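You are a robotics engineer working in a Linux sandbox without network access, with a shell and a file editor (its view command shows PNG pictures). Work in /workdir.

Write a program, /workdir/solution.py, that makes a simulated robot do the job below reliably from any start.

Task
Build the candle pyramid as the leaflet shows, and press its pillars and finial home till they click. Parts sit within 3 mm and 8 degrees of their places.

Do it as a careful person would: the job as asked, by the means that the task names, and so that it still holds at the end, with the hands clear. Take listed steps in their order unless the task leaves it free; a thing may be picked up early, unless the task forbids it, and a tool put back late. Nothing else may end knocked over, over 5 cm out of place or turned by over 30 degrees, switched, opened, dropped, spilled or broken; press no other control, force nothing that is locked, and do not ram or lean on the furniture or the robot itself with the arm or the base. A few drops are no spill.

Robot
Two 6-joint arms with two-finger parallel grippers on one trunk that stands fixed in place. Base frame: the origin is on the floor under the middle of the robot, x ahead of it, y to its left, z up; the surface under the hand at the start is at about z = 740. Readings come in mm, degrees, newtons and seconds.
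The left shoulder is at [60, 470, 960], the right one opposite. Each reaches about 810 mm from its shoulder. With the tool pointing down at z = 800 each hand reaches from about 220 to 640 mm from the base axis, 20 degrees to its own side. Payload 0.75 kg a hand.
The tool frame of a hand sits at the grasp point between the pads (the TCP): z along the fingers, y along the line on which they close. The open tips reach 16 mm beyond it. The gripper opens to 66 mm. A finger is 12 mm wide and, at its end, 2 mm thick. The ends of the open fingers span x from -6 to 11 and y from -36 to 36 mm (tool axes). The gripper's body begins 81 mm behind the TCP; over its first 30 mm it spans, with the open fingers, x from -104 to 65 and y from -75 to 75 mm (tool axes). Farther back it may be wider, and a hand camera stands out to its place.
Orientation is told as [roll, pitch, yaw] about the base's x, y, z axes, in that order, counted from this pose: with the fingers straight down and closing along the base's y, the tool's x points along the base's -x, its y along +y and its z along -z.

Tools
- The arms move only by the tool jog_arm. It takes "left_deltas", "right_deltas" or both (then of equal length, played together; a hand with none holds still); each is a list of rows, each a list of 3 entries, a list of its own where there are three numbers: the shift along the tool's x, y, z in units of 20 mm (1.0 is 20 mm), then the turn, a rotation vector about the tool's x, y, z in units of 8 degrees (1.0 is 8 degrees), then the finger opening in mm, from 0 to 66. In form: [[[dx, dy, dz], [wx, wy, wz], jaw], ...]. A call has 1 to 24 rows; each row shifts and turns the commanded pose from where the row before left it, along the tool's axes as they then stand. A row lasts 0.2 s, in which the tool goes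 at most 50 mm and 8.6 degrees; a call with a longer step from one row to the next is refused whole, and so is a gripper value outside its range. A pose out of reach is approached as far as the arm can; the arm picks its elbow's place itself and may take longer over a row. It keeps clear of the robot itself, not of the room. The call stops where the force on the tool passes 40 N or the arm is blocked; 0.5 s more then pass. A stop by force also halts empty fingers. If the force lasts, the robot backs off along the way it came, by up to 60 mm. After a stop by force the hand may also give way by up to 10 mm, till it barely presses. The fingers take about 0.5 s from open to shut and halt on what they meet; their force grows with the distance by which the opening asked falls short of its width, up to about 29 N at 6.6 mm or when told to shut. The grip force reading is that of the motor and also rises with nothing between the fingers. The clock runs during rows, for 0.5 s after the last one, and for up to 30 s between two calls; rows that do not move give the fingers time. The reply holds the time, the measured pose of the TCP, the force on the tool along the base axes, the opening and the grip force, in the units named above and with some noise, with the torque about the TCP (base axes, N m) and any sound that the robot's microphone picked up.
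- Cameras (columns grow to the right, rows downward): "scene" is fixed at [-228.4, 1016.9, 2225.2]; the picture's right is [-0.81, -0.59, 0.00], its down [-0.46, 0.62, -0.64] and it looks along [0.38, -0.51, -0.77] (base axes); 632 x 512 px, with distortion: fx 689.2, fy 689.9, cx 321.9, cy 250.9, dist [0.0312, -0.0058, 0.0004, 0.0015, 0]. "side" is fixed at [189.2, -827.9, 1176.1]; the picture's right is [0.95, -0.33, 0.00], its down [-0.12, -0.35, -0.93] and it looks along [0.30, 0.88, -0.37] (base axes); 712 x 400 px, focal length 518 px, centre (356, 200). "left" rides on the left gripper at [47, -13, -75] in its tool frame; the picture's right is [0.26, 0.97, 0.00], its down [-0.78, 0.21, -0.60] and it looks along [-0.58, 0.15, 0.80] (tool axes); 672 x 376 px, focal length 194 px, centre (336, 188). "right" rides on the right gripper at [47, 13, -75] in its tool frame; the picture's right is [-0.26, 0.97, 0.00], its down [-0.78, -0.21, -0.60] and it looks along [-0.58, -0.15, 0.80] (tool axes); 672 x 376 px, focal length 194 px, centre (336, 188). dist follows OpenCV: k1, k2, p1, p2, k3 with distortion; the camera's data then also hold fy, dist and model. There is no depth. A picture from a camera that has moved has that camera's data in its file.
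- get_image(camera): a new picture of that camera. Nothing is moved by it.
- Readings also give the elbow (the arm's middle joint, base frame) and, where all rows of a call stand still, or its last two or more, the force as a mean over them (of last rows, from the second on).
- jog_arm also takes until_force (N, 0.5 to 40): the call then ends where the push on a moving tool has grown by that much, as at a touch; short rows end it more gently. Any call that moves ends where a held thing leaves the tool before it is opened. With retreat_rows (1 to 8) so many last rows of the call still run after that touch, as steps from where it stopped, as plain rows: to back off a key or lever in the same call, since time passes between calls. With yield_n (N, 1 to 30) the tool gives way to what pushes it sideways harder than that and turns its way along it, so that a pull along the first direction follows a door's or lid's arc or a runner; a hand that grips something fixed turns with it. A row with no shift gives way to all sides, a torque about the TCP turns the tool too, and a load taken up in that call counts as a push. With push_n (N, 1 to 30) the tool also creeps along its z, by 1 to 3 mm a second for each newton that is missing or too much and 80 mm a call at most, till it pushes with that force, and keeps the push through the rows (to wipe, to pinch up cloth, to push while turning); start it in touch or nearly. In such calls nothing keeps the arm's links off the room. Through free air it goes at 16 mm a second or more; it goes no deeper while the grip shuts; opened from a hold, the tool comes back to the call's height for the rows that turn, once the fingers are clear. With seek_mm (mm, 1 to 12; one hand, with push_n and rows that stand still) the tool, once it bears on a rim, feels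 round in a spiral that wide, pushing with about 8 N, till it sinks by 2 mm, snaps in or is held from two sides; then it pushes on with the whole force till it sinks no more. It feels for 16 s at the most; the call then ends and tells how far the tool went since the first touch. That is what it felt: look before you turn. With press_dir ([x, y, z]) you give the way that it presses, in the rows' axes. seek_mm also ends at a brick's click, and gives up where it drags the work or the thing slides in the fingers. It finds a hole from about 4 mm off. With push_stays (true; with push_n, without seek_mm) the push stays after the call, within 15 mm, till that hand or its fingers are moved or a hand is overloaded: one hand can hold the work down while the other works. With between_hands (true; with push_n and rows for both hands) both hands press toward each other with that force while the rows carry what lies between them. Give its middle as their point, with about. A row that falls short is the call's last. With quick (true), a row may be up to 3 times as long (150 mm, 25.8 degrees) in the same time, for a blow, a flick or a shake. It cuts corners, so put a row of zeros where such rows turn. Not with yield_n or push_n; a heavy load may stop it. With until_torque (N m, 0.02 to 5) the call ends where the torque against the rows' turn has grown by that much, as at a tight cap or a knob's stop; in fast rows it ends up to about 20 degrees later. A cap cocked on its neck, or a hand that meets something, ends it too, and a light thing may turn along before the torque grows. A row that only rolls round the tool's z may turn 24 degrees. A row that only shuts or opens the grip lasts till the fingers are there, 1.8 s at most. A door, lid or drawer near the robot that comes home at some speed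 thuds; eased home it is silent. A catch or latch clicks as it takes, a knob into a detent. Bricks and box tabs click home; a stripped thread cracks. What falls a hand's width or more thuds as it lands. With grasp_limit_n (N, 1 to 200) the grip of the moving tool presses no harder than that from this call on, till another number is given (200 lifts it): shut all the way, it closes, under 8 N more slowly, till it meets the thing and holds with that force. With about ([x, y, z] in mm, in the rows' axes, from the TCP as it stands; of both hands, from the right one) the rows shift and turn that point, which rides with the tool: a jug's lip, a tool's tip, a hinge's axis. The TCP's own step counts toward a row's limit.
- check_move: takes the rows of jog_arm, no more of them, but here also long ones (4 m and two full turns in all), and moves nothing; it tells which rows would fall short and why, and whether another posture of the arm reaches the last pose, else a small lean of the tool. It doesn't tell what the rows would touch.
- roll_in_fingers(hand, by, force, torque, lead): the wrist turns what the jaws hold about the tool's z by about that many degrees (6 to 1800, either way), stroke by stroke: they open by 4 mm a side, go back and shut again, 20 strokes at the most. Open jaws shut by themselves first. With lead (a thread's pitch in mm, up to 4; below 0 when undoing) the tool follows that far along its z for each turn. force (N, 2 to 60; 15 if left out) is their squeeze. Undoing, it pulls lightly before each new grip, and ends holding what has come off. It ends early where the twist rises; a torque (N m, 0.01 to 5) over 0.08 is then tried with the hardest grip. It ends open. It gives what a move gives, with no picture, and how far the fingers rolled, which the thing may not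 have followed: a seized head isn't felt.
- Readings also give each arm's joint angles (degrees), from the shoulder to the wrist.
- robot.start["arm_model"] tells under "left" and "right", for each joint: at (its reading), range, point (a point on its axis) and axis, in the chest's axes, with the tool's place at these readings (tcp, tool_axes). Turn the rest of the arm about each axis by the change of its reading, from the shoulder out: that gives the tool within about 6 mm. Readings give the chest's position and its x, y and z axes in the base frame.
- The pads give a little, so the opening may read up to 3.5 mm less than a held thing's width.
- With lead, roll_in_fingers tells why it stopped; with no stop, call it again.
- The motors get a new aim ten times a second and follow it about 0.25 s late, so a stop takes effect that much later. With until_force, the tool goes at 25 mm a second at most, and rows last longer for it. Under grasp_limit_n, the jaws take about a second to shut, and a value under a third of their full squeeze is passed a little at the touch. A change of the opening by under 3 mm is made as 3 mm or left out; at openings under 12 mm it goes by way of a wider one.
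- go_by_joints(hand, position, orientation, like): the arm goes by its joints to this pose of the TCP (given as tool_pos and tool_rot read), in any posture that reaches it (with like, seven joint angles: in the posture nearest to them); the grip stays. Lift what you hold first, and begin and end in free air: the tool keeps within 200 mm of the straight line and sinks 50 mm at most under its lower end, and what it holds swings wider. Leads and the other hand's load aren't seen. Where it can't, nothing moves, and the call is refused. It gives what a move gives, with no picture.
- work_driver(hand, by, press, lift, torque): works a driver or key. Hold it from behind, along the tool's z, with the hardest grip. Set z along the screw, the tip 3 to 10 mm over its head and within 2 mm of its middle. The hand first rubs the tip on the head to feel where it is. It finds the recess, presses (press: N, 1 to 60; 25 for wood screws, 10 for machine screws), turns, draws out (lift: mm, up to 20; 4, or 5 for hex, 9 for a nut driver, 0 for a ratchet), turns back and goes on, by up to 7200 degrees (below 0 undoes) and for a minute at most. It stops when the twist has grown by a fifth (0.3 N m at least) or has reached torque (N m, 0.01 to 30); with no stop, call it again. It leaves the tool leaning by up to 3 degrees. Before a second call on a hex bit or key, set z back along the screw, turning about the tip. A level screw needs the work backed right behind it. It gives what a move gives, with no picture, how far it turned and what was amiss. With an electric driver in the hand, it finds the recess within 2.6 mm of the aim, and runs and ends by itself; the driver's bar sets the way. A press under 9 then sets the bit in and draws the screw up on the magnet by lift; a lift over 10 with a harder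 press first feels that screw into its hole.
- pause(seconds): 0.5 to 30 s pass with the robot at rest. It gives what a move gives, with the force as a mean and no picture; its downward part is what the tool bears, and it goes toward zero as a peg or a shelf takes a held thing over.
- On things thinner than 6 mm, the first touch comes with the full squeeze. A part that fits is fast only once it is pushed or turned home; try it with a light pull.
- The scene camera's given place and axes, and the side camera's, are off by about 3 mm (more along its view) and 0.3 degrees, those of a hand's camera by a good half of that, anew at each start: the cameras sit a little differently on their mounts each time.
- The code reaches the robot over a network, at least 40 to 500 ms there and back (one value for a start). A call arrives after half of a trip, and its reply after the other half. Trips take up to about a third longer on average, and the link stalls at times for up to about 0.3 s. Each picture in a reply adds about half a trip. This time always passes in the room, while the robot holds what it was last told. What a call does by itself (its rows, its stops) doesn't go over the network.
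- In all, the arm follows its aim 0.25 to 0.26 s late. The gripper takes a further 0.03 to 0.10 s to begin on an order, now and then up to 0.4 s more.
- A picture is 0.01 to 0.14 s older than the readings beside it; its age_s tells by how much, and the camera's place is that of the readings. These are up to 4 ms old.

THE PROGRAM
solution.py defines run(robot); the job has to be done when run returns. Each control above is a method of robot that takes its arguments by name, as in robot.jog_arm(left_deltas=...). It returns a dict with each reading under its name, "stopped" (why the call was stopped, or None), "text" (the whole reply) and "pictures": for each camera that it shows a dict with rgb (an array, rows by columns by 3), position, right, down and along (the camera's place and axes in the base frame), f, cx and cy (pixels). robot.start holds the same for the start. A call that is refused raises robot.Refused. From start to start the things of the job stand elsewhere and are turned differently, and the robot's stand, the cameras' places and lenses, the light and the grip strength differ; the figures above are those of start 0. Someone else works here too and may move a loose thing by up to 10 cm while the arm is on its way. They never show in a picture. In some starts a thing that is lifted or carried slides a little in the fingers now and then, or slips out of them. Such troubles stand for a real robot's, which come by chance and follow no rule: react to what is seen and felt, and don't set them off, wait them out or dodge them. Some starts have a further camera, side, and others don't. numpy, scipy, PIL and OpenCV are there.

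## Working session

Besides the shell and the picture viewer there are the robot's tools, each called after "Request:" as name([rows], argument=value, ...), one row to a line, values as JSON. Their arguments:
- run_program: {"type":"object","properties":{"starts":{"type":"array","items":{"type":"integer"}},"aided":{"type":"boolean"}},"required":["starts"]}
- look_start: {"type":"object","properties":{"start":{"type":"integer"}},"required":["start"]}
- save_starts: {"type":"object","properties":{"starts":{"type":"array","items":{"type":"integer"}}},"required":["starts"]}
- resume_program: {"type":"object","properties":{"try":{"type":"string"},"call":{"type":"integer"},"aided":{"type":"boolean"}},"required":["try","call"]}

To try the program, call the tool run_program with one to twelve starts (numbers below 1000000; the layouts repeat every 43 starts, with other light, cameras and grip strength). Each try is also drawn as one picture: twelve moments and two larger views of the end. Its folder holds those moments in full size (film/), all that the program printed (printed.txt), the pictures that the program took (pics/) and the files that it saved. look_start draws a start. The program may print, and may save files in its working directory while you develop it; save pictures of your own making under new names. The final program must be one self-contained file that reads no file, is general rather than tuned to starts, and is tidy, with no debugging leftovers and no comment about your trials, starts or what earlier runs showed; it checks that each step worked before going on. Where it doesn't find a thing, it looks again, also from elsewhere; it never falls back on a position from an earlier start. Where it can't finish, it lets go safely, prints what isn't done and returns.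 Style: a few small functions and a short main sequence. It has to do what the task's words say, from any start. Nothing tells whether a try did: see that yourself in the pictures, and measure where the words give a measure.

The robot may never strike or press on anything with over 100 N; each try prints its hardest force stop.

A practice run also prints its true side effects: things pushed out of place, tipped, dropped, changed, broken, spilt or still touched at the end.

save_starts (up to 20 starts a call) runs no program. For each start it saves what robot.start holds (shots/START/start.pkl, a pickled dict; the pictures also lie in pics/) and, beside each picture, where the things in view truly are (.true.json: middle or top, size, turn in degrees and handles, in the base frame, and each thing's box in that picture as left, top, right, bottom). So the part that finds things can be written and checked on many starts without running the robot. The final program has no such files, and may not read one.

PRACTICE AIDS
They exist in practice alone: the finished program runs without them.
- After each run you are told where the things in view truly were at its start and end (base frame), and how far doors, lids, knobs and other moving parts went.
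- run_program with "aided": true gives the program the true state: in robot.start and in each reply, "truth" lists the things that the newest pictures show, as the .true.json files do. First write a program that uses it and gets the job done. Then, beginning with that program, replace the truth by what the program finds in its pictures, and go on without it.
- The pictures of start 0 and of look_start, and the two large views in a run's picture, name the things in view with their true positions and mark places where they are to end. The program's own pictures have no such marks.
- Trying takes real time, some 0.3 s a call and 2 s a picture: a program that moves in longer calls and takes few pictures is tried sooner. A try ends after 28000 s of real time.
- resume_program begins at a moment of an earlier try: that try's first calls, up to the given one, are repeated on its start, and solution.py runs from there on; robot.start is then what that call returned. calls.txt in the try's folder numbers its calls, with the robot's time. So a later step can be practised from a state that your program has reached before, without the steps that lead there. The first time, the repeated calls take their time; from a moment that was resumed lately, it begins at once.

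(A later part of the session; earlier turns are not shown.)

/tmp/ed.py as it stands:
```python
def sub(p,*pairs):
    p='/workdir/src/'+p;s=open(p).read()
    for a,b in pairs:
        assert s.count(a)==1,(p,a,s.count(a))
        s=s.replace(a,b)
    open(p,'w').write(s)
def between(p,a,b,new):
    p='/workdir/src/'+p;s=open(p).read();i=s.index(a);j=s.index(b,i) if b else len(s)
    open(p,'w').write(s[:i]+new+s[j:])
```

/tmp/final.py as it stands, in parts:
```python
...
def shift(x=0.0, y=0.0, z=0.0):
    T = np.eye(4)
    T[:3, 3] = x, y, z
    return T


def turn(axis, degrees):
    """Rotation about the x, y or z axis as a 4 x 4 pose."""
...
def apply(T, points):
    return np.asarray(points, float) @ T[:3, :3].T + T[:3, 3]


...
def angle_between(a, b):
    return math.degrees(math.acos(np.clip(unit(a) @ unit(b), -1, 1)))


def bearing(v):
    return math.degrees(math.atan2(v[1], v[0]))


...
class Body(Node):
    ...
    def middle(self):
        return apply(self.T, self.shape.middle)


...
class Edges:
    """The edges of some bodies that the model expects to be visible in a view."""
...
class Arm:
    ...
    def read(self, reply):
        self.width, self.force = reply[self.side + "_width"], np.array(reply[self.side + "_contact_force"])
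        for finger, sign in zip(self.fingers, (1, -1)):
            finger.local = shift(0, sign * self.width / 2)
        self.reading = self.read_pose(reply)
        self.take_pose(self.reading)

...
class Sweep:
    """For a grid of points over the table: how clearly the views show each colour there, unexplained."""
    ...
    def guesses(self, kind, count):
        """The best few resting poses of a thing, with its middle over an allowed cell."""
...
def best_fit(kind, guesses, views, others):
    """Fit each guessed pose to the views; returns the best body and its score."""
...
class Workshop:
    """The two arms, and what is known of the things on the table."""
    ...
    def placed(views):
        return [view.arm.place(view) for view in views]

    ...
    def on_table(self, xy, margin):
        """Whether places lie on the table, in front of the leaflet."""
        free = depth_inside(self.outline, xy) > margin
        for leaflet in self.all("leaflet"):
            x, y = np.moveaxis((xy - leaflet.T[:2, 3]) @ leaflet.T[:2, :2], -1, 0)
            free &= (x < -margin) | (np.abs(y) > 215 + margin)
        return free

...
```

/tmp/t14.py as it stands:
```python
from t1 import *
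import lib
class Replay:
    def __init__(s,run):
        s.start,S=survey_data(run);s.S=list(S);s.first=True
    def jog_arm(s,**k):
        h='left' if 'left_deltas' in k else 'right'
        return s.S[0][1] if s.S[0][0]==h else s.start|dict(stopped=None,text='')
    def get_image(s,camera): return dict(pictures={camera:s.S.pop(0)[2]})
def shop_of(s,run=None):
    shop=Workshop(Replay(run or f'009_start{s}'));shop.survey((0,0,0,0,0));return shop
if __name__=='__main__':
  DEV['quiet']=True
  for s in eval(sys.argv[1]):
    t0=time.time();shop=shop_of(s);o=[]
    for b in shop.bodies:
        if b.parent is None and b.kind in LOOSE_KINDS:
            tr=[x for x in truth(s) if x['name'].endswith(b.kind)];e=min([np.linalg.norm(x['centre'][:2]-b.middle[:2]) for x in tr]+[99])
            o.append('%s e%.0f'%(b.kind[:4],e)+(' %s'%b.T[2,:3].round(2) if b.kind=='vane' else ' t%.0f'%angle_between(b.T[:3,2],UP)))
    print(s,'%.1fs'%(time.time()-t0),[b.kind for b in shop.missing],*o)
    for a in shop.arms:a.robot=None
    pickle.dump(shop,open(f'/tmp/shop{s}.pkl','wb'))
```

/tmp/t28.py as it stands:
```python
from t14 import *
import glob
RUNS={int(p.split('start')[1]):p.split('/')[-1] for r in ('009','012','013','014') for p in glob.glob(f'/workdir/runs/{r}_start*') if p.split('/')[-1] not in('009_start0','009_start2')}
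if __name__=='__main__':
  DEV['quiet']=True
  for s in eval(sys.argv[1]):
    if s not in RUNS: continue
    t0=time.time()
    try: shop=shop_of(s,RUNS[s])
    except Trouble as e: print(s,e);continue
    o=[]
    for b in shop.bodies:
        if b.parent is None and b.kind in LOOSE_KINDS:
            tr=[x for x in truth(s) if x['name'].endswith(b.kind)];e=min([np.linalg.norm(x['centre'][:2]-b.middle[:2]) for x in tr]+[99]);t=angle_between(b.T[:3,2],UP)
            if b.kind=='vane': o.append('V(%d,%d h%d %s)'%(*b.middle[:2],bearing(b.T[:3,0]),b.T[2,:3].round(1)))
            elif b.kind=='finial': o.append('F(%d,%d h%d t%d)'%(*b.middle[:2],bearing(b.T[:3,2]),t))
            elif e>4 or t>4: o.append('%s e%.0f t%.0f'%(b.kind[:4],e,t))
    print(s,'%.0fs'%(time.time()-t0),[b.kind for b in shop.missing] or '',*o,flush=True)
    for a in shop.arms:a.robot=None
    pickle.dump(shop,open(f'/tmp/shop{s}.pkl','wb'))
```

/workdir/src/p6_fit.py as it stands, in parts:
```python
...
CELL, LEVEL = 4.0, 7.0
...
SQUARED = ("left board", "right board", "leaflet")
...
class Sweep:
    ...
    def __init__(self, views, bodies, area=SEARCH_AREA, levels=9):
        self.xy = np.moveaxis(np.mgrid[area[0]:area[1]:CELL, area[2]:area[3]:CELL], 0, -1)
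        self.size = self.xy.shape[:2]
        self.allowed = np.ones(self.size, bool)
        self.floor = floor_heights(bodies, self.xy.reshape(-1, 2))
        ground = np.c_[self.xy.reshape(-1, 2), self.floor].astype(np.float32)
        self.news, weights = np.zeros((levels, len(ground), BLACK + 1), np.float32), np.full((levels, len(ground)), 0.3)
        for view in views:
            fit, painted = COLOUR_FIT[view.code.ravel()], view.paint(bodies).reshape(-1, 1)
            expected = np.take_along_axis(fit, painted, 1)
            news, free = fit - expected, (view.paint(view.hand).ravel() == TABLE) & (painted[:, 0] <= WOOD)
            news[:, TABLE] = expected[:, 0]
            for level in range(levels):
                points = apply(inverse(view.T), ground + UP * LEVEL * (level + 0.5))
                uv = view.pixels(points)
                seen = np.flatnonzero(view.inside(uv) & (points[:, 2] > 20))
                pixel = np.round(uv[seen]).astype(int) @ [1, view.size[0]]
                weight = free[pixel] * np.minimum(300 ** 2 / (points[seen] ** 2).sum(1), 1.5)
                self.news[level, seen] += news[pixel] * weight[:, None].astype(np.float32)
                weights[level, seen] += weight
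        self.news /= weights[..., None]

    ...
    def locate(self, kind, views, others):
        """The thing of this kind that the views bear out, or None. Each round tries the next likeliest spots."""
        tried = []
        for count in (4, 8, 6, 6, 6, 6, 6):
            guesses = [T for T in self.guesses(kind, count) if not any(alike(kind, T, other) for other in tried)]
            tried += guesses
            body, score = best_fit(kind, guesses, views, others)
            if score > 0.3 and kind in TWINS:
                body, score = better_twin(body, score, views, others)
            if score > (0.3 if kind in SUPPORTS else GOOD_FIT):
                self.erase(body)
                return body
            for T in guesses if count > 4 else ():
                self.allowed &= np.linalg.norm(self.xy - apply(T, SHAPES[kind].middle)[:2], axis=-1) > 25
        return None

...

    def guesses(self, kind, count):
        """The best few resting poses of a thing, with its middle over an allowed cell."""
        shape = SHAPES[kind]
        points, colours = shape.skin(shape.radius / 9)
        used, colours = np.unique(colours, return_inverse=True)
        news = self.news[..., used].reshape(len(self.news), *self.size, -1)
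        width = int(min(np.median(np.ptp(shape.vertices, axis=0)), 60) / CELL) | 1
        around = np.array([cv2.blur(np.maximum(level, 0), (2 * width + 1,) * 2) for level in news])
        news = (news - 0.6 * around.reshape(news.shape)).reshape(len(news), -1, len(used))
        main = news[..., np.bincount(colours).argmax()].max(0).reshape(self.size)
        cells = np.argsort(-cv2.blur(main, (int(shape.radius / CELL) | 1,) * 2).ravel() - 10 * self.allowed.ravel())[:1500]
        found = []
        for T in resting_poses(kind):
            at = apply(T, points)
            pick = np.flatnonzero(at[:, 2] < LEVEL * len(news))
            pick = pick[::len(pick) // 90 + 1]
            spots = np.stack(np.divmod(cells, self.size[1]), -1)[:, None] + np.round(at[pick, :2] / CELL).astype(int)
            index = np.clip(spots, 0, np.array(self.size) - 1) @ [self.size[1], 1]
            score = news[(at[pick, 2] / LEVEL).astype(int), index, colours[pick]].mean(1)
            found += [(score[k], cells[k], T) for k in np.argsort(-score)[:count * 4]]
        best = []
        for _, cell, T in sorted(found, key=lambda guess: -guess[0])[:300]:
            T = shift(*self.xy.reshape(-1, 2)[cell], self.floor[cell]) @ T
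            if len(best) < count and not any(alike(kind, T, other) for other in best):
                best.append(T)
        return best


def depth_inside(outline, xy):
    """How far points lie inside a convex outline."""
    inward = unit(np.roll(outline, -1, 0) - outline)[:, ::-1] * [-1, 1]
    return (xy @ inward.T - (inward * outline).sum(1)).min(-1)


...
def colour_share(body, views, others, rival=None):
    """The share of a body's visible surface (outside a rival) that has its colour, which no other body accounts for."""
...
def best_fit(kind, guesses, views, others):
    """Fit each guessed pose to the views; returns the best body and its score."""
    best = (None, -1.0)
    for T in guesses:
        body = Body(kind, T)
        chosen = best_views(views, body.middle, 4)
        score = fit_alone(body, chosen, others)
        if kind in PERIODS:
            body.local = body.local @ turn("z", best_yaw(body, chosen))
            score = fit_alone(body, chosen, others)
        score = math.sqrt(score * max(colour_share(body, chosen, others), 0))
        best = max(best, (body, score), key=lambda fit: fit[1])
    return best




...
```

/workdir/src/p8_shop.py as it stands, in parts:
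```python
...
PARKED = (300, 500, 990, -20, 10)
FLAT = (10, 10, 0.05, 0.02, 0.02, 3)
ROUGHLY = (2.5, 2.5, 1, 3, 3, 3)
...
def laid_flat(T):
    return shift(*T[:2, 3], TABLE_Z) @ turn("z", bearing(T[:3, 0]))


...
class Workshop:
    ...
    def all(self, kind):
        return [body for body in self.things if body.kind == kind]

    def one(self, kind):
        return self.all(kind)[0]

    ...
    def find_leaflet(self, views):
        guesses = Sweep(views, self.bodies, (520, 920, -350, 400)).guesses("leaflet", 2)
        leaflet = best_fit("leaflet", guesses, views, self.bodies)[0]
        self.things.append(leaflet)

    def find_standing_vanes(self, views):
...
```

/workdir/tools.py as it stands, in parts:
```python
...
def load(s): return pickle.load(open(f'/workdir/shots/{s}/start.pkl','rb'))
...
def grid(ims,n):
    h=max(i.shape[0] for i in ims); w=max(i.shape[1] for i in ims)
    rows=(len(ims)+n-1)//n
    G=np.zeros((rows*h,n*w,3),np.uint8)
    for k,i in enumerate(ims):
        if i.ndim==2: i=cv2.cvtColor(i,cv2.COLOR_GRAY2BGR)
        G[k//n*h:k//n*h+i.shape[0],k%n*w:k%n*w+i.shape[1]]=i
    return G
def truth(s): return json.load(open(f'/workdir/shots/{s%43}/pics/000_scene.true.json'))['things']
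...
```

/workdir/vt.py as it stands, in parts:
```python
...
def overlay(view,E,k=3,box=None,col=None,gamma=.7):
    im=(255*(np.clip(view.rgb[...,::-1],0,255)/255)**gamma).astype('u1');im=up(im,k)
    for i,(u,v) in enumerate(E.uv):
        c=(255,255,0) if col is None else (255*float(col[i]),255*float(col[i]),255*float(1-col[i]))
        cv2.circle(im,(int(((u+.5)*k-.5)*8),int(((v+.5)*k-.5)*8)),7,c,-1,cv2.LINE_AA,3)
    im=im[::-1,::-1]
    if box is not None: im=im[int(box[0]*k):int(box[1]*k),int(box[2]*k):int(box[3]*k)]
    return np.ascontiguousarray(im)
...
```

View /workdir/v/a.png

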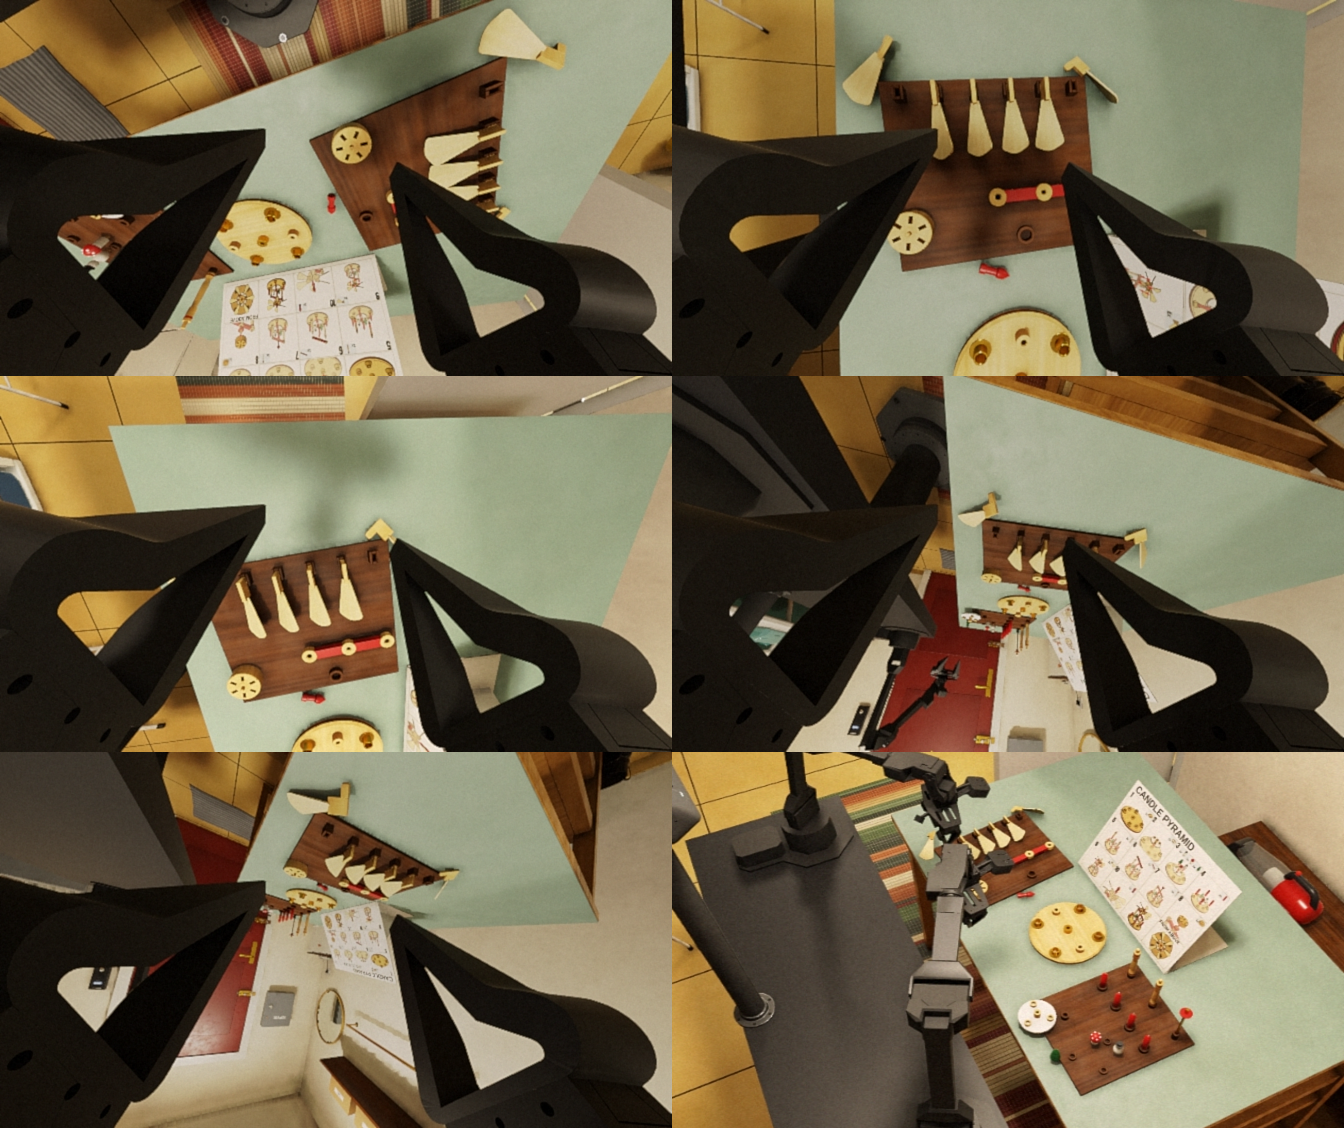

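```bash
cd /tmp && export OMP_NUM_THREADS=1 OPENBLAS_NUM_THREADS=1 && python3 - <<'EOF'
from ed import *
sub('p6_fit.py',
('''        score = math.sqrt(score * max(colour_share(body, chosen, others), 0))
''','''        score = math.sqrt(score * max(colour_share(body, chosen, others), 0))
        if kind not in SQUARED and apply(body.T, body.shape.vertices)[:, 2].min() < TABLE_Z - 8:
            score = 0.0
'''),
('''    return best




def better''','''    return best


def better'''))
EOF
python3 - <<'EOF'
from t28 import *
_b=lib.best_fit
def bf(kind,g,v,o):
    r=_b(kind,g,v,o)
    if kind=='vane' and len(g)>1: print([tuple(apply(T,SHAPES[kind].middle)[:2].round()) for T in g],round(r[1],2),r[0].middle.round())
    return r
lib.G['best_fit']=bf
shop=shop_of(6,RUNS[6])
EOF
```

```text
right board [0.54, 0.55, 0.69, 0.63, 0.64, 0.55]
left board [0.62, 0.64, 0.64, 0.67, 0.64, 0.54]
found base [559. -50. 757.] [-0. -0.  1.]
stand 0.0 [ 1.2   5.8  -1.32 10.42 -2.91 -3.71]
stand 0.75 [-0.05 -0.7  -1.05 -2.18  1.54  0.27]
stand 0.76 [-0.17 -0.66 -1.11 -2.28  1.44  0.32]
stand 0.74 [-0.12 -0.57 -1.4  -2.43  1.38  0.19]
stand 0.76 [-0.   -0.36 -2.69 -2.21  0.52  0.06]
stand 0.0 [-3.83  5.65 -1.34  8.37  1.36 -7.88]
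found turntable [ 371. -252.  768.] [0.01 0.   1.  ]
found hub [408. 171. 763.] [ 0. -0.  1.]
[(356.0, 384.0), (360.0, 380.0), (352.0, 384.0), (332.0, 372.0)] 0.73 [354. 384. 748.]
  twin vane 0.73 0.66 -1.11
found vane [354. 384. 748.] [-0.21 -0.64  0.74]
[(716.0, 16.0), (716.0, -16.0), (720.0, -40.0), (704.0, 8.0)] 0.29 [710. -14. 750.]
[(712.0, 52.0), (712.0, -48.0), (712.0, -20.0), (720.0, -64.0)] 0.25 [702. -51. 748.]
[(712.0, 80.0), (724.0, -188.0), (724.0, -188.0), (732.0, -188.0)] 0.22 [ 718. -195.  748.]
[(712.0, -88.0), (720.0, 4.0), (736.0, -232.0), (736.0, -220.0)] 0.29 [710. -93. 751.]
[(716.0, -160.0), (716.0, -164.0), (712.0, -116.0), (708.0, -216.0), (712.0, -140.0)] 0.25 [ 712. -166.  751.]
[(700.0, 104.0), (708.0, 108.0), (316.0, 360.0), (324.0, 360.0), (312.0, 364.0)] 0.15 [706. 107. 752.]
[(320.0, 556.0), (324.0, -600.0), (324.0, 556.0), (736.0, -132.0), (524.0, -632.0)] 0.24 [ 736. -125.  748.]
found vane None None
found fir [ 362. -359.  768.] [0. 0. 1.]
found toadstool [ 461. -363.  771.] [-0. -0.  1.]
found snowman [ 496. -406.  774.] [ 0.   -0.01  1.  ]
  twin finial 0.63 0.5 -1.31
found finial [519. 106. 749.] [ 1.  0. -0.]
```

```bash
cd /tmp && export OMP_NUM_THREADS=1 OPENBLAS_NUM_THREADS=1 && cat > t44.py <<'EOF'
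from t28 import *
DEV['quiet']=True
_s=Workshop.search;K={}
def se(shop,views,*a): K['v']=views;_s(shop,views,*a)
Workshop.search=se
shop=shop_of(6,RUNS[6]);views=shop.placed(K['v'])
print(shop.one('leaflet').T[:3,3],bearing(shop.one('leaflet').T[:3,0]))
sw=Sweep(views,shop.bodies,(560,800,250,520))
g=sw.guesses('vane',8)
for T in g:
    b,sc=best_fit('vane',[T],views,shop.bodies);print(apply(T,SHAPES['vane'].middle).round(),T[2,:3],round(sc,2),b.middle.round(),b.T[2,:3],bearing(b.T[:3,0]))
sw=Sweep(views,shop.bodies)
ims=[np.clip(sw.news[:3,:,c].max(0).reshape(sw.size)[::-1,::-1]*255,0,255).astype(np.uint8) for c in (WOOD,BLADE)]
im=cv2.cvtColor(cv2.resize(np.vstack(ims),None,fx=2,fy=2),cv2.COLOR_GRAY2BGR)
L=shop.one('leaflet');o=[]
for v in views[:2]+views[6:8]:
    E=Edges(v,[L],[0]);o.append(overlay(v,E,1,None,np.ones(len(E.uv)),1))
cv2.imwrite('/workdir/v/a.png',grid(o+[cv2.resize(im,o[0].shape[1::-1])],2))
EOF
python3 t44.py
```

```text
[736.6  -52.68 726.39] 9.453930662270789
[668. 390. 750.] [ 0.16 -0.99  0.02] 0.56 [666. 390. 753.] [ 0.17 -0.96 -0.2 ] -45.965827725979096
[676. 398. 750.] [ 0.16  0.99 -0.  ] 0.48 [673. 396. 752.] [0.18 0.96 0.19] -44.94215413410767
[660. 414. 750.] [ 0.16  0.99 -0.  ] 0.0 [659. 415. 744.] [0.17 0.97 0.15] -44.05295280679609
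[648. 406. 750.] [ 0.16 -0.99  0.02] 0.0 [646. 413. 751.] [-0.05 -1.   -0.04] -40.012438088570825
[668. 402. 750.] [ 0.16 -0.99  0.02] 0.0 [671. 399. 740.] [-0.13 -0.89  0.44] 147.90468234855825
[660. 394. 750.] [ 0.16  0.99 -0.  ] 0.0 [666. 392. 743.] [-0.08  0.89 -0.46] 150.8948073741424
[664. 394. 752.] [ 0.   -0.83  0.55] 0.21 [666. 393. 748.] [-0.12 -0.44  0.89] 140.1496900423221
[668. 394. 752.] [ 0.   -0.83  0.55] 0.44 [667. 391. 753.] [ 0.15 -0.99  0.06] -42.927592712650075
```

View /workdir/v/a.png

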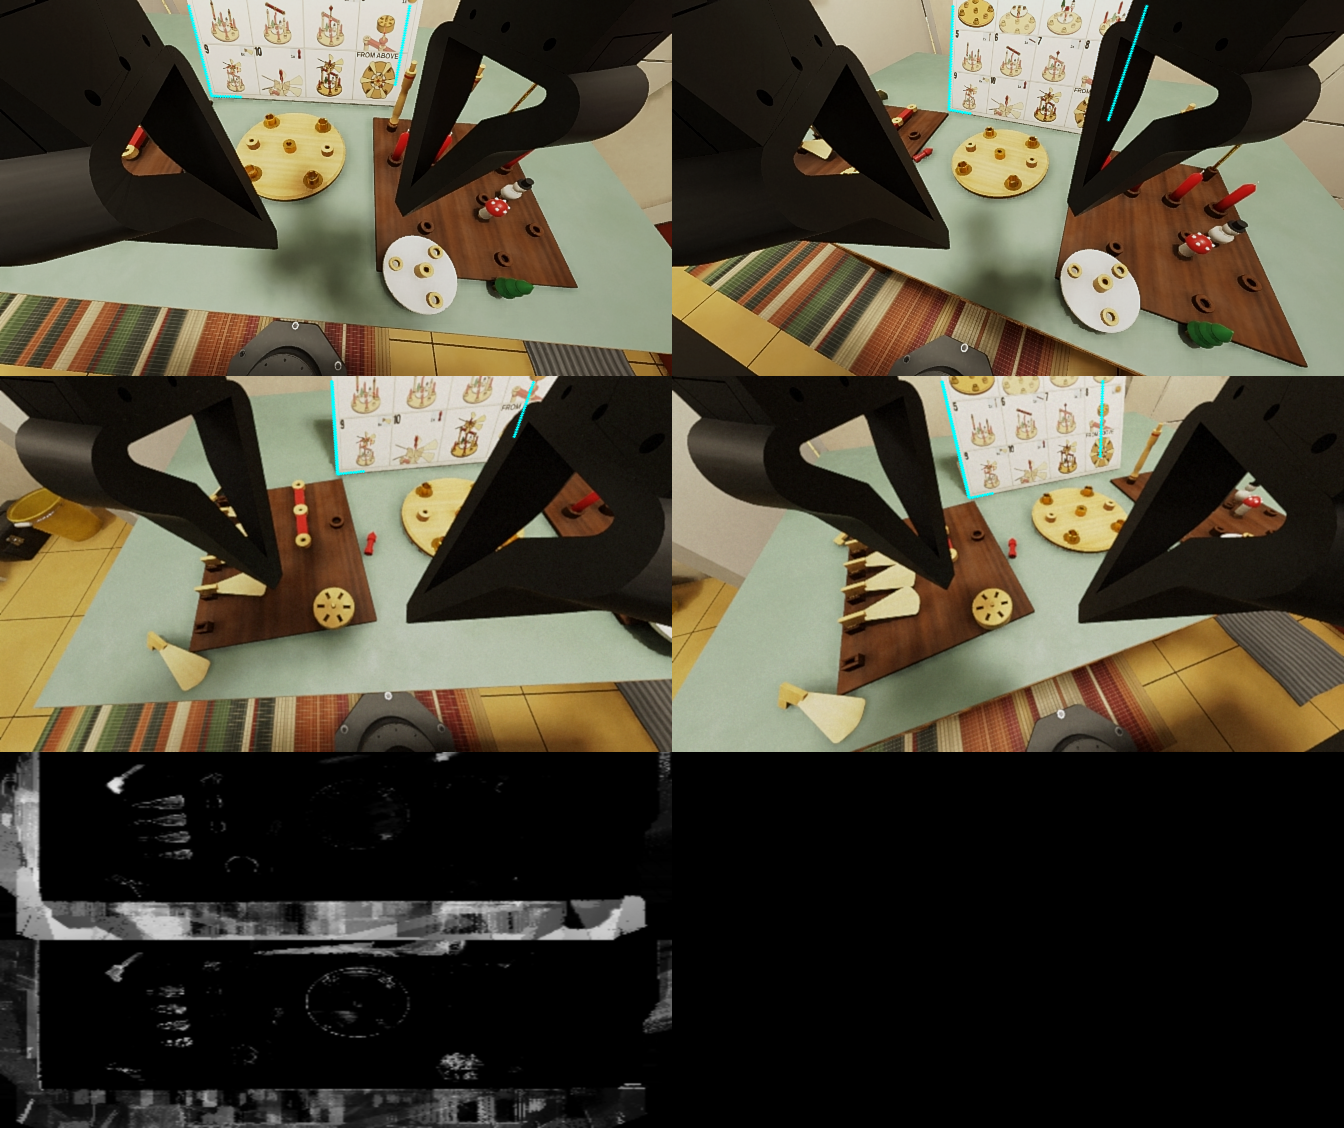

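```bash
cd /tmp && export OMP_NUM_THREADS=1 OPENBLAS_NUM_THREADS=1 && python3 - <<'EOF'
from mock import *
for s in range(1,43):
    shop=pickle.load(open(f'/tmp/shop{s}.pkl','rb'));L=shop.one('leaflet')
    print(s,L.T[:3,3].round(),round(bearing(L.T[:3,0])),round(angle_between(L.T[:3,2],UP)),end=' | ' if s%4 else '\n')
EOF
cat > t45.py <<'EOF'
from t28 import *
DEV['quiet']=True
_s=Workshop.search;K={}
def se(shop,views,*a): K['v']=views;_s(shop,views,*a)
Workshop.search=se
shop=shop_of(6,RUNS[6]);views=shop.placed(K['v'])
sw=Sweep(views,shop.bodies);sw.allowed=shop.on_table(sw.xy,0)
i=np.round((np.array([668,390])-sw.xy[0,0])/4).astype(int);print(sw.allowed[tuple(i)])
src=open('/workdir/src/p6_fit.py').read()
import textwrap
f=textwrap.dedent(src[src.index('    def guesses'):src.index('def depth_inside')]).replace('    best = []','    K["found"]=found;K["cells"]=cells;best = []')
lib.G['K']=K;exec(f,lib.G);lib.G['guesses'](sw,'vane',4)
xy=sw.xy.reshape(-1,2)
print('in cells',(np.linalg.norm(xy[K['cells']]-[668,390],axis=1)<10).sum())
F=sorted(K['found'],key=lambda g:-g[0]);seen=[]
for sc,c,T in F:
    if all(np.linalg.norm(xy[c]-p)>30 for p in seen): seen.append(xy[c]);print(round(float(sc),3),xy[c],end=';')
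EOF
python3 t45.py
```

```text
1 [724. -34. 750.] 1 1 | 2 [721.  37. 736.] 12 4 | 3 [658.  96. 747.] 3 1 | 4 [654. 115. 745.] 0 1
5 [697. 160. 745.] 2 0 | 6 [737. -53. 726.] 9 5 | 7 [639.  49. 745.] -2 0 | 8 [642. -24. 745.] -2 0
9 [705.  55. 745.] 0 0 | 10 [688.  83. 745.] -1 0 | 11 [705.  60. 745.] 0 0 | 12 [647. -48. 745.] 2 1
13 [706.  61. 746.] 0 0 | 14 [705.  58. 746.] 0 0 | 15 [744. -62. 725.] 8 5 | 16 [708.   5. 745.] -5 0
17 [726. -60. 727.] 8 5 | 18 [701. -20. 745.] 1 0 | 19 [735. -52. 727.] 8 5 | 20 [706.  54. 745.] 0 0
21 [601.  19. 746.] 2 1 | 22 [744.  12. 745.] 0 0 | 23 [656. 136. 745.] 0 0 | 24 [650.  12. 746.] 0 0
25 [703.  61. 746.] 0 0 | 26 [656.  16. 746.] 0 1 | 27 [ 708. -137.  745.] 2 0 | 28 [704.  15. 738.] -9 4
29 [710.  36. 746.] 3 1 | 30 [710. 101. 745.] 1 0 | 31 [704.  92. 745.] 0 0 | 32 [700. -43. 745.] 0 0
33 [700.   2. 745.] 0 1 | 34 [711.  35. 745.] 2 0 | 35 [655.  99. 745.] 5 0 | 36 [674.  28. 746.] 0 1
37 [715.  38. 746.] 0 1 | 38 [733. -18. 730.] 8 4 | 39 [651.   8. 745.] 0 1 | 40 [656.  -7. 746.] 0 1
41 [658. -44. 745.] 4 0 | 42 [655.   7. 746.] 0 1 | True
in cells 0
0.344 [716.  16.];0.337 [716. -16.];0.26 [720. -52.];0.203 [ 724. -188.];0.178 [ 736. -232.];0.048 [736. -80.];0.044 [ 328. -604.];
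```

```bash
cd /tmp && export OMP_NUM_THREADS=1 OPENBLAS_NUM_THREADS=1 && mkdir -p old && cp shop*.pkl old/ && python3 - <<'EOF'
from ed import *
sub('p6_fit.py',
('''        main = news[..., np.bincount(colours).argmax()].max(0).reshape(self.size)
        cells = np.argsort(-cv2.blur(main, (int(shape.radius / CELL) | 1,) * 2).ravel() - 10 * self.allowed.ravel())[:1500]
''','''        window = (int(shape.radius / CELL) | 1,) * 2
        main = cv2.blur(news[..., np.bincount(colours).argmax()].max(0).reshape(self.size), window) * self.allowed
        cells = np.argsort((0.6 * cv2.dilate(main, np.ones(window)) - main - 10 * self.allowed).ravel())[:1500]
'''))
sub('p8_shop.py',
('''        guesses = Sweep(views, self.bodies, (520, 920, -350, 400)).guesses("leaflet", 2)
        leaflet = best_fit("leaflet", guesses, views, self.bodies)[0]
        self.things.append(leaflet)
''','''        guess = Sweep(views, self.bodies, (520, 920, -350, 400)).guesses("leaflet", 1)[0]
        guesses = [shift(x, 0, LEAFLET_FOOT) @ laid_flat(guess) @ turn("z", share * bearing(guess[:3, 0]))
                   for x in (0, -15, -30) for share in (0, -1)]
        self.things.append(best_fit("leaflet", guesses, views, self.bodies)[0])
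'''),
('FLAT = (10','LEAFLET_FOOT = 5.0\nFLAT = (10'))
EOF
cat > t46.py <<'EOF'
from mock import *
for s in range(1,43):
    A,B=(pickle.load(open(f'/tmp/{d}shop{s}.pkl','rb')) for d in ('old/',''));L=B.one('leaflet');o=[]
    for b in B.things:
        if b.kind=='leaflet': continue
        d=min((np.linalg.norm(a.middle-b.middle),angle_between(a.T[:3,2],b.T[:3,2])) for a in A.all(b.kind))
        if d[0]>3 or d[1]>15 or b in B.missing: o.append('%s %s d%.0f a%.0f'%(b.kind,b.middle.round(),*d))
    if o or abs(L.T[2,3]-745)>2.5: print(s,L.T[:3,3].round(),round(bearing(L.T[:3,0])),*o)
EOF
time (python3 t28.py "range(1,22)" > s1.txt & python3 t28.py "range(22,43)" > s2.txt; wait); cut -c1-8 s1.txt s2.txt | tr '\n' ' '; python3 t46.py
```

```text
1 8s  ba 2 10s  h 3 11s  b 4 9s  ba 5 8s  hu 6 8s  ba 7 8s  V( 8 6s  F( 9 9s  hu 10 12s   11 9s  h 12 8s  V 13 7s  f 14 7s  F 15 8s  b 16 8s  b 17 7s  b 18 10s   19 8s  V 20 7s  b 21 8s  h 22 10s   23 8s  t 24 9s  b 25 8s  b 26 7s  b 27 7s  h 28 7s  b 29 7s  b 30 7s  b 31 7s  F 32 7s  t 33 8s  b 34 6s  b 35 10s   36 7s  b 37 8s  b 38 8s  t 39 9s  V 40 12s   41 7s  F 42 7s  h 1 [725. -34. 750.] 1
6 [706. -57. 745.] 1 vane [666. 390. 753.] d100 a101
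28 [699.   7. 743.] -5 base [553.  46. 755.] d5 a0 turntable [ 357. -171.  761.] d10 a0 hub [380. 296. 763.] d6 a0 vane [386. 413. 770.] d6 a0 vane [434. 412. 770.] d5 a0 vane [482. 411. 770.] d5 a0 vane [530. 410. 770.] d5 a0 vane [618. 221. 752.] d5 a1 vane [626. 408. 770.] d4 a0 fir [ 626. -110.  768.] d14 a1 toadstool [ 597. -276.  772.] d10 a0 snowman [ 516. -284.  775.] d8 a1 finial [526. 194. 749.] d5 a1 right board [ 516. -265.  755.] d9 a0 candle [ 551. -170.  783.] d11 a0 candle [ 551. -232.  783.] d10 a0 candle [ 552. -294.  783.] d9 a0 candle [ 552. -356.  783.] d8 a0 pillar [ 631. -169.  811.] d13 a0 pillar [ 631. -264.  811.] d11 a0 spindle [ 634. -359.  816.] d10 a0 left board [504. 345. 752.] d5 a0 yoke [564. 304. 761.] d5 a0
real	2m57.315s
user	5m39.519s
sys	0m2.623s
```

```bash
cd /tmp && export OMP_NUM_THREADS=1 OPENBLAS_NUM_THREADS=1 && python3 - <<'EOF'
from t28 import *
shop=shop_of(28,RUNS[28])
for x in truth(28)[:6]: print(x['name'],np.round(x['centre']))
for d in ('old/',''):
    A=pickle.load(open(f'/tmp/{d}shop28.pkl','rb'));print([(b.kind,b.middle.round()) for b in A.things if b.kind in('base','turntable','fir')],[a.linkage.offsets for a in A.arms])
EOF
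```

```text
right board [0.51, 0.47, 0.56, 0.5, 0.48, 0.4]
left board [0.56, 0.5, 0.61, 0.7, 0.67, 0.65]
found base None None
stand 0.78 [-0.14 -0.08 -1.22 -1.76  1.28 -0.02]
stand 0.8 [-0.11 -0.19 -0.95 -1.95  1.6   0.09]
stand 0.8 [-0.38 -0.32 -1.04 -2.13  1.62  0.05]
stand 0.76 [-0.35 -0.28 -1.54 -1.97  1.28 -0.07]
stand 0.0 [-5.64 -4.73 -2.59 -8.88 -4.44 -2.46]
stand 0.78 [-0.57 -0.38 -2.21 -1.76  1.36 -0.14]
found base [553.  46. 756.] [-0. -0.  1.]
found turntable [ 357. -171.  761.] [-0.01  0.01  1.  ]
found hub [380. 296. 763.] [-0.    0.01  1.  ]
  twin vane 0.55 0.62 1.36
found vane [618. 221. 752.] [-0.01 -0.95  0.32]
found fir [ 626. -110.  768.] [0.01 0.01 1.  ]
found toadstool [ 597. -276.  772.] [-0.01  0.    1.  ]
found snowman [ 516. -284.  775.] [-0.    0.04  1.  ]
  twin finial 0.62 0.53 -0.4
found finial [526. 194. 749.] [1.   0.01 0.01]
pyramid base [565.  56. 755.]
turntable [ 354. -162.  761.]
wooden fir [622. -97. 768.]
toadstool [ 595. -264.  770.]
snowman [ 515. -273.  774.]
pyramid candle [ 547. -158.  782.]
[('base', array([551.,  50., 755.])), ('turntable', array([ 348., -169.,  760.])), ('fir', array([ 616., -101.,  767.]))] [array([ 0.72, -0.02, -0.13, -0.76,  0.7 , -0.54]), array([ 0.55,  0.18, -0.2 , -7.05,  1.66,  1.07])]
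[('base', array([553.,  46., 755.])), ('turntable', array([ 357., -171.,  761.])), ('fir', array([ 626., -110.,  768.]))] [array([-0.43,  0.03, -0.18, -0.81,  0.67, -0.51]), array([ 0.82,  0.16, -0.13, -7.06,  1.57,  1.06])]
```

```bash
cd /tmp && export OMP_NUM_THREADS=1 OPENBLAS_NUM_THREADS=1 && python3 - <<'EOF'
from t28 import *
DEV['quiet']=True
_b=lib.best_fit
def bf(kind,g,v,o):
    r=_b(kind,g,v,o)
    if kind=='base' and g: print([tuple(apply(T,SHAPES[kind].middle)[:2].round()) for T in g],round(r[1],2),r[0].middle.round())
    return r
lib.G['best_fit']=bf
_s=Workshop.search;K={}
def se(shop,views,*a): K['v']=views;_s(shop,views,*a)
Workshop.search=se
shop=shop_of(28,RUNS[28]);views=shop.placed(K['v']);o=[];B=shop.one('base')
for v in views[:2]+views[6:10]:
    bs=[B]+[b for b in shop.bodies if b is not B]+v.hand
    E=Edges(v,bs,list(range(len(bs)-2)));o.append(overlay(v,E,1,None,np.ones(len(E.uv)),1))
cv2.imwrite('/workdir/v/a.png',grid(o,2))
EOF
```

```text
[(796.0, -200.0)] 0.0 [ 790. -204.  752.]
[(560.0, 48.0)] 0.64 [553.  46. 756.]
```

View /workdir/v/a.png

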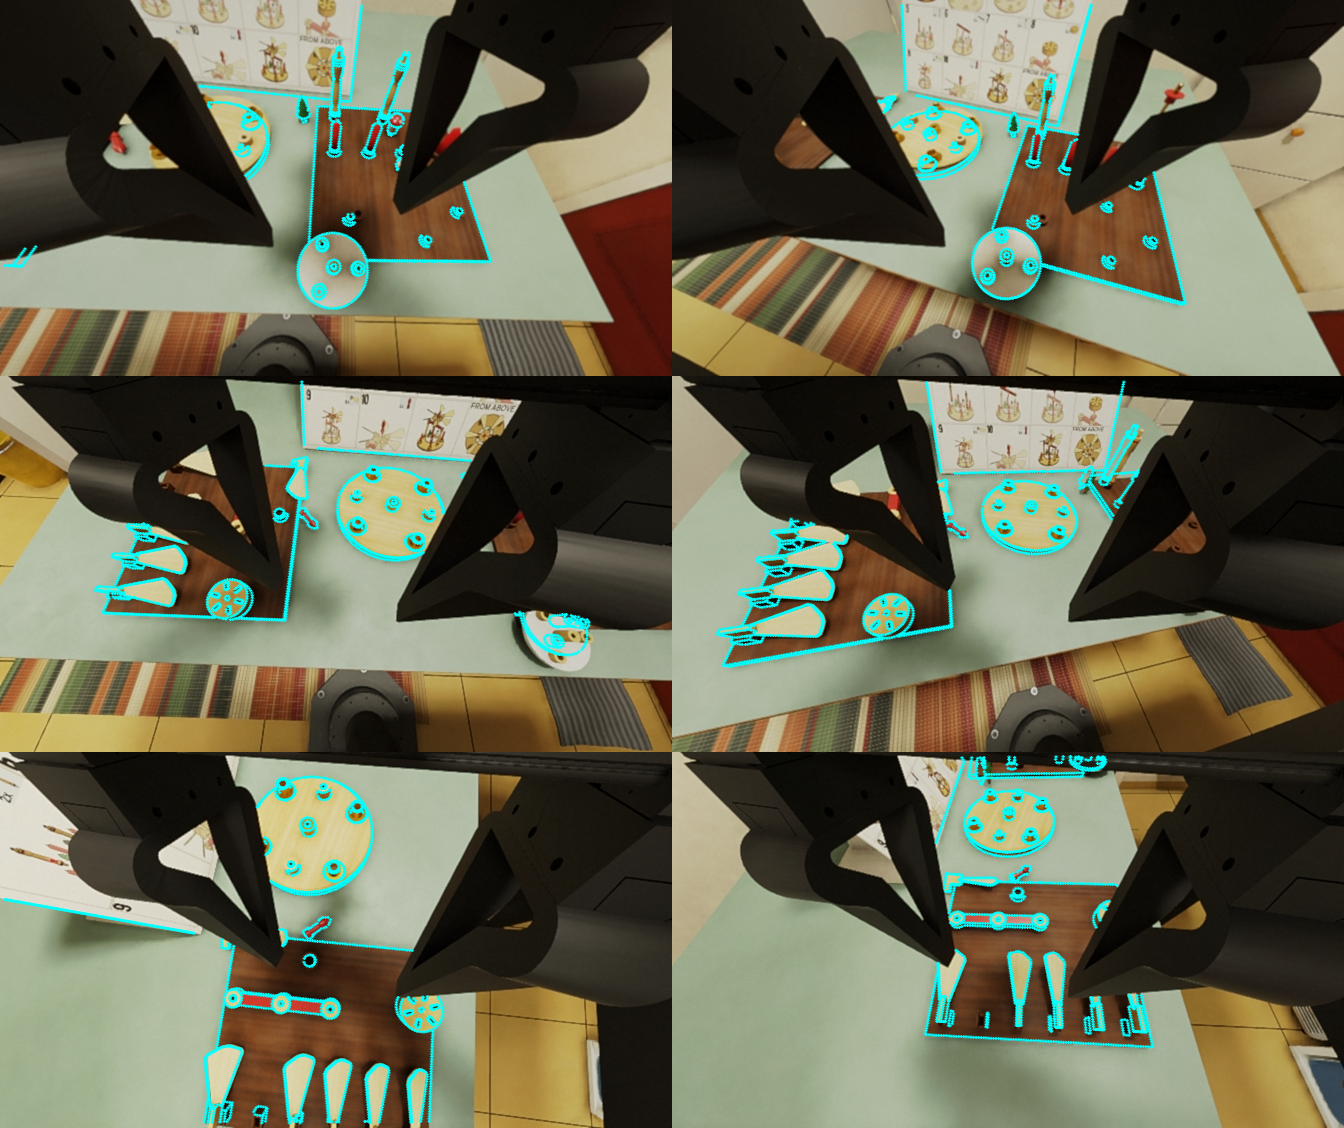

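```bash
cd /tmp && export OMP_NUM_THREADS=1 OPENBLAS_NUM_THREADS=1 && python3 - <<'EOF'
from ed import *
sub('p6_fit.py',
('''        news = (news - 0.6 * around.reshape(news.shape)).reshape(len(news), -1, len(used))
''','''        news = news - 0.6 * around.reshape(news.shape)
        news[:, [0, -1]] = news[:, :, [0, -1]] = 0
        news = news.reshape(len(news), -1, len(used))
'''),
('''            for T in guesses if count > 4 else ():
                self.allowed &= np.linalg.norm(self.xy - apply(T, SHAPES[kind].middle)[:2], axis=-1) > 25
''','''            for T in tried if count > 4 else ():
                self.allowed &= np.linalg.norm(self.xy - apply(T, shape.middle)[:2], axis=-1) > 12 + shape.radius / 4
'''),
('''        tried = []
''','''        shape, tried = SHAPES[kind], []
'''))
EOF
time (python3 t28.py "range(1,22)" > s1.txt & python3 t28.py "range(22,43)" > s2.txt; wait); python3 t46.py
```

```text
1 [725. -34. 750.] 1
6 [706. -57. 745.] 1 vane [666. 390. 753.] d100 a101
9 [704.  55. 746.] 0 hub [384. 288. 763.] d2 a18
10 [687.  86. 745.] -1 vane [44.  0.  5.] d930 a38 finial [571. 220. 750.] d6 a179
28 [686.  18. 749.] -4
real	3m5.348s
user	5m50.899s
sys	0m1.578s
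```

```bash
cd /tmp && export OMP_NUM_THREADS=1 OPENBLAS_NUM_THREADS=1 && cat > t47.py <<'EOF'
from t28 import *
S=int(sys.argv[1])
_b=lib.best_fit
def bf(kind,g,v,o):
    r=_b(kind,g,v,o)
    if kind in('vane','finial') and len(g)>1: print(kind,[tuple(apply(T,SHAPES[kind].middle)[:2].round()) for T in g],round(r[1],2),r[0].middle.round())
    return r
lib.G['best_fit']=bf
_s=Workshop.search;K={}
def se(shop,views,*a): K['v']=views;_s(shop,views,*a)
Workshop.search=se
shop=shop_of(S,RUNS[S]);views=shop.placed(K['v']);o=[]
for v in views[6:12]:
    bs=shop.bodies+v.hand
    E=Edges(v,bs,[i for i,b in enumerate(bs) if b.kind in('vane','finial','hub')]);o.append(overlay(v,E,1,None,np.ones(len(E.uv)),1))
cv2.imwrite('/workdir/v/a.png',grid(o,2))
A=pickle.load(open(f'/tmp/old/shop{S}.pkl','rb'));print([(b.kind,b.middle.round(),b.T[2,:3]) for b in A.things if b.kind in('vane','finial') and not b.parent])
EOF
python3 t47.py 10
```

```text
right board [0.63, 0.58, 0.58, 0.56, 0.48, 0.46]
left board [0.51, 0.46, 0.61, 0.65, 0.69, 0.63]
found base [562.  70. 756.] [-0.   -0.01  1.  ]
stand 0.0 [-5.51 -0.14  6.71 -8.95  3.42  1.39]
stand 0.81 [ 0.09 -0.25 -1.54 -1.85  1.47  0.23]
stand 0.78 [ 0.07 -0.08 -1.51 -1.55  1.45  0.05]
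stand 0.76 [-0.12 -0.15 -1.71 -2.17  1.76  0.17]
stand 0.78 [-0.15 -0.39 -1.81 -2.26  1.68  0.38]
stand 0.0 [  6.16  10.04 -12.92   0.6  -14.81  -9.47]
found turntable [ 432. -121.  769.] [0. 0. 1.]
found hub [392. 266. 763.] [-0.  0.  1.]
vane [(376.0, 428.0), (520.0, 88.0), (528.0, 84.0), (528.0, 84.0)] 0.74 [377. 430. 759.]
  twin vane 0.74 0.66 -1.0
found vane [377. 430. 759.] [ 0.04 -0.61  0.79]
vane [(520.0, 88.0), (528.0, 84.0), (528.0, 84.0), (512.0, 88.0)] 0.29 [505.  92. 768.]
vane [(524.0, 92.0), (532.0, 84.0), (520.0, 76.0), (528.0, 80.0)] 0.23 [521.  84. 768.]
vane [(512.0, 48.0), (520.0, 48.0), (520.0, 48.0), (524.0, 40.0), (512.0, 52.0), (512.0, 48.0)] 0.27 [517.  52. 770.]
vane [(544.0, 108.0), (316.0, -544.0), (548.0, 104.0), (532.0, 116.0), (552.0, 100.0), (548.0, 104.0)] 0.25 [539. 107. 768.]
vane [(492.0, 68.0), (532.0, 16.0), (544.0, 24.0), (544.0, 56.0), (492.0, 68.0), (532.0, 16.0)] 0.23 [542.  18. 764.]
vane [(552.0, -552.0), (564.0, -552.0), (504.0, 24.0), (504.0, 24.0), (312.0, 572.0), (504.0, 24.0)] 0.18 [503.  30. 767.]
vane [(708.0, -552.0), (576.0, 108.0), (712.0, -552.0), (576.0, 108.0), (592.0, -552.0), (616.0, -552.0)] 0.14 [573. 112. 769.]
found vane None None
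found fir [ 375. -339.  777.] [-0.    0.01  1.  ]
found toadstool [ 464. -301.  772.] [0.02 0.01 1.  ]
found snowman [ 427. -255.  774.] [0.02 0.   1.  ]
finial [(572.0, 212.0), (572.0, 220.0), (568.0, 228.0), (396.0, -548.0)] 0.56 [571. 215. 749.]
  twin finial 0.56 0.51 0.2
found finial [571. 220. 750.] [0.97 0.   0.26]
[('vane', array([377., 430., 759.]), array([ 0.04, -0.61,  0.79])), ('vane', array([656., 478., 752.]), array([ 0.2 , -0.98,  0.04])), ('finial', array([570., 214., 752.]), array([ 0.96,  0.05, -0.27]))]
```

View /workdir/v/a.png

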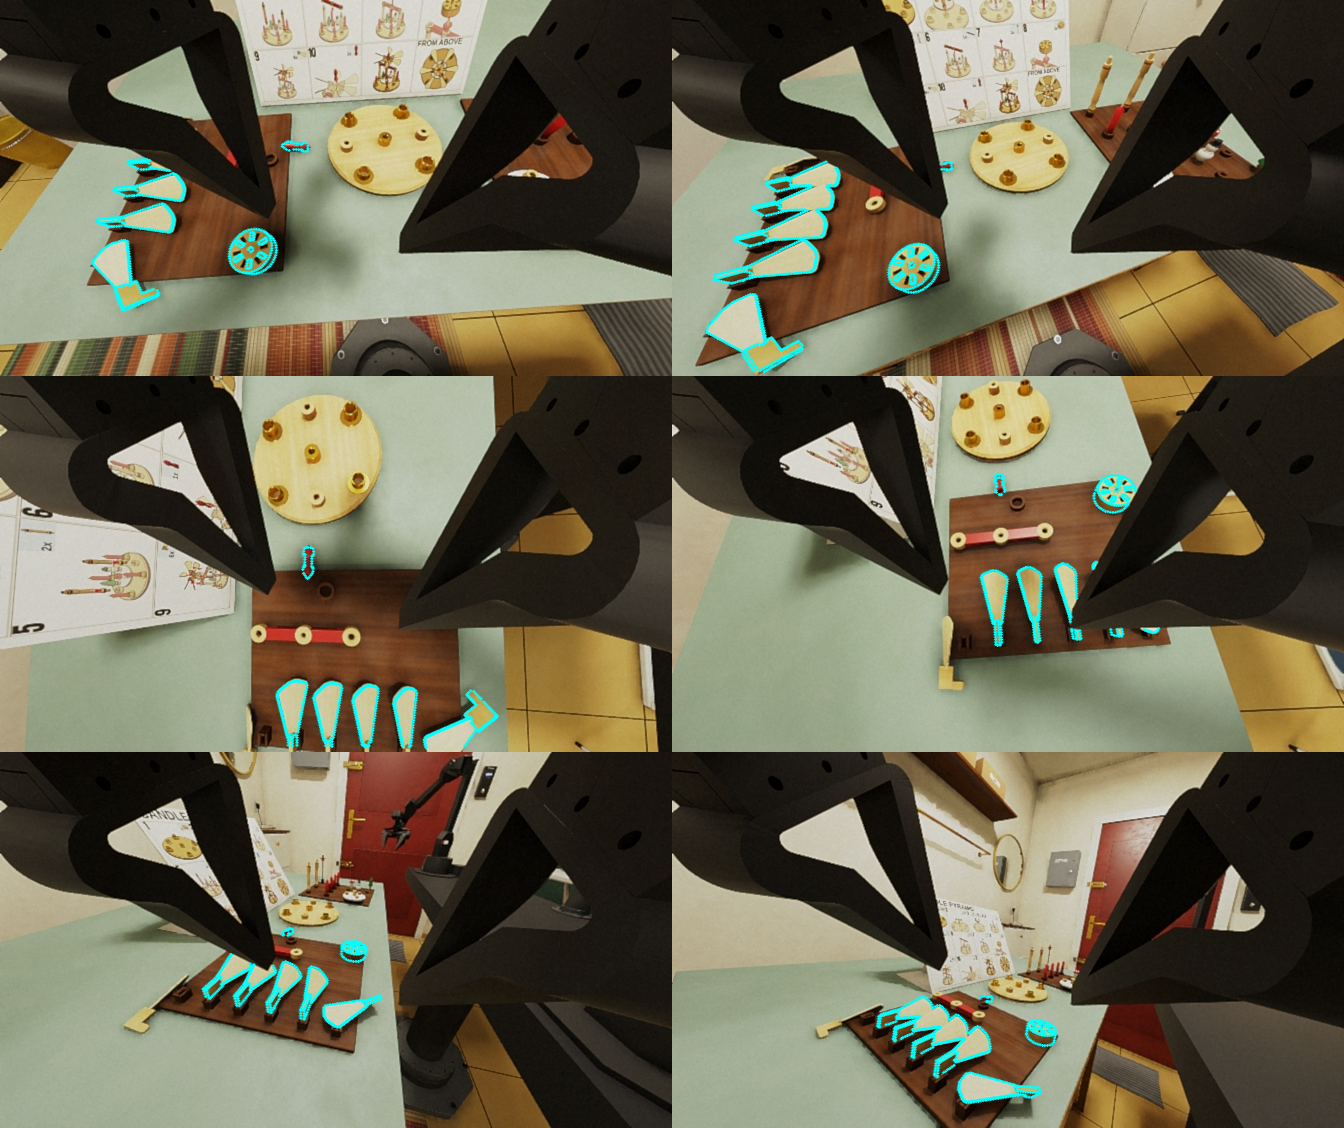

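```bash
cd /tmp && export OMP_NUM_THREADS=1 OPENBLAS_NUM_THREADS=1 && python3 - <<'EOF'
from ed import *
sub('p6_fit.py',
('''            expected = np.take_along_axis(fit, painted, 1)
''','''            expected = np.maximum(np.take_along_axis(fit, painted, 1), (painted == WOOD) * fit[:, BLADE:BLADE + 1])
'''))
EOF
cat > t48.py <<'EOF'
from t28 import *
DEV['quiet']=True
_l=Sweep.locate
def loc(sw,kind,views,others):
    if kind=='vane':
        n=[0];_b=lib.best_fit
        def bf(k,g,v,o): n[0]+=len(g)>1;return _b(k,g,v,o)
        lib.G['best_fit']=bf;r=_l(sw,kind,views,others);lib.G['best_fit']=_b;O.append((n[0],r and tuple(r.middle[:2].round())));return r
    return None if kind!='base' and kind not in('turntable','hub') else _l(sw,kind,views,others)
Sweep.locate=loc
for s in eval(sys.argv[1]):
    O=[];shop_of(s,RUNS[s]);print(s,[n if r else 'X' for n,r in O],end=' ',flush=True)
EOF
time (python3 t48.py "[1,2,3,4,5,6,7,9,10,11,12,15,18,19]" > s1.txt & python3 t48.py "[21,22,24,25,26,27,28,29,32,33,35,37,39,40]" > s2.txt; wait); cat s1.txt s2.txt
```

```text
1 [1] 2 [1] 3 [1, 2] 4 [1, 1] 5 [1] 6 [1, 1] 7 [1] 9 [1, 1] 10 [1, 5] 11 [1, 1] 12 [1, 1] 15 [1] 18 [1, 1] 19 [1] 21 [1] 22 [1, 1] 24 [1] 25 [1] 26 [1] 27 [1] 28 [1] 29 [1] 32 [1] 33 [1] 35 [1, 1, 1, 1] 37 [1] 39 [1] 40 [1, 1] 
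real	1m46.090s
user	3m15.022s
sys	0m1.230s
```

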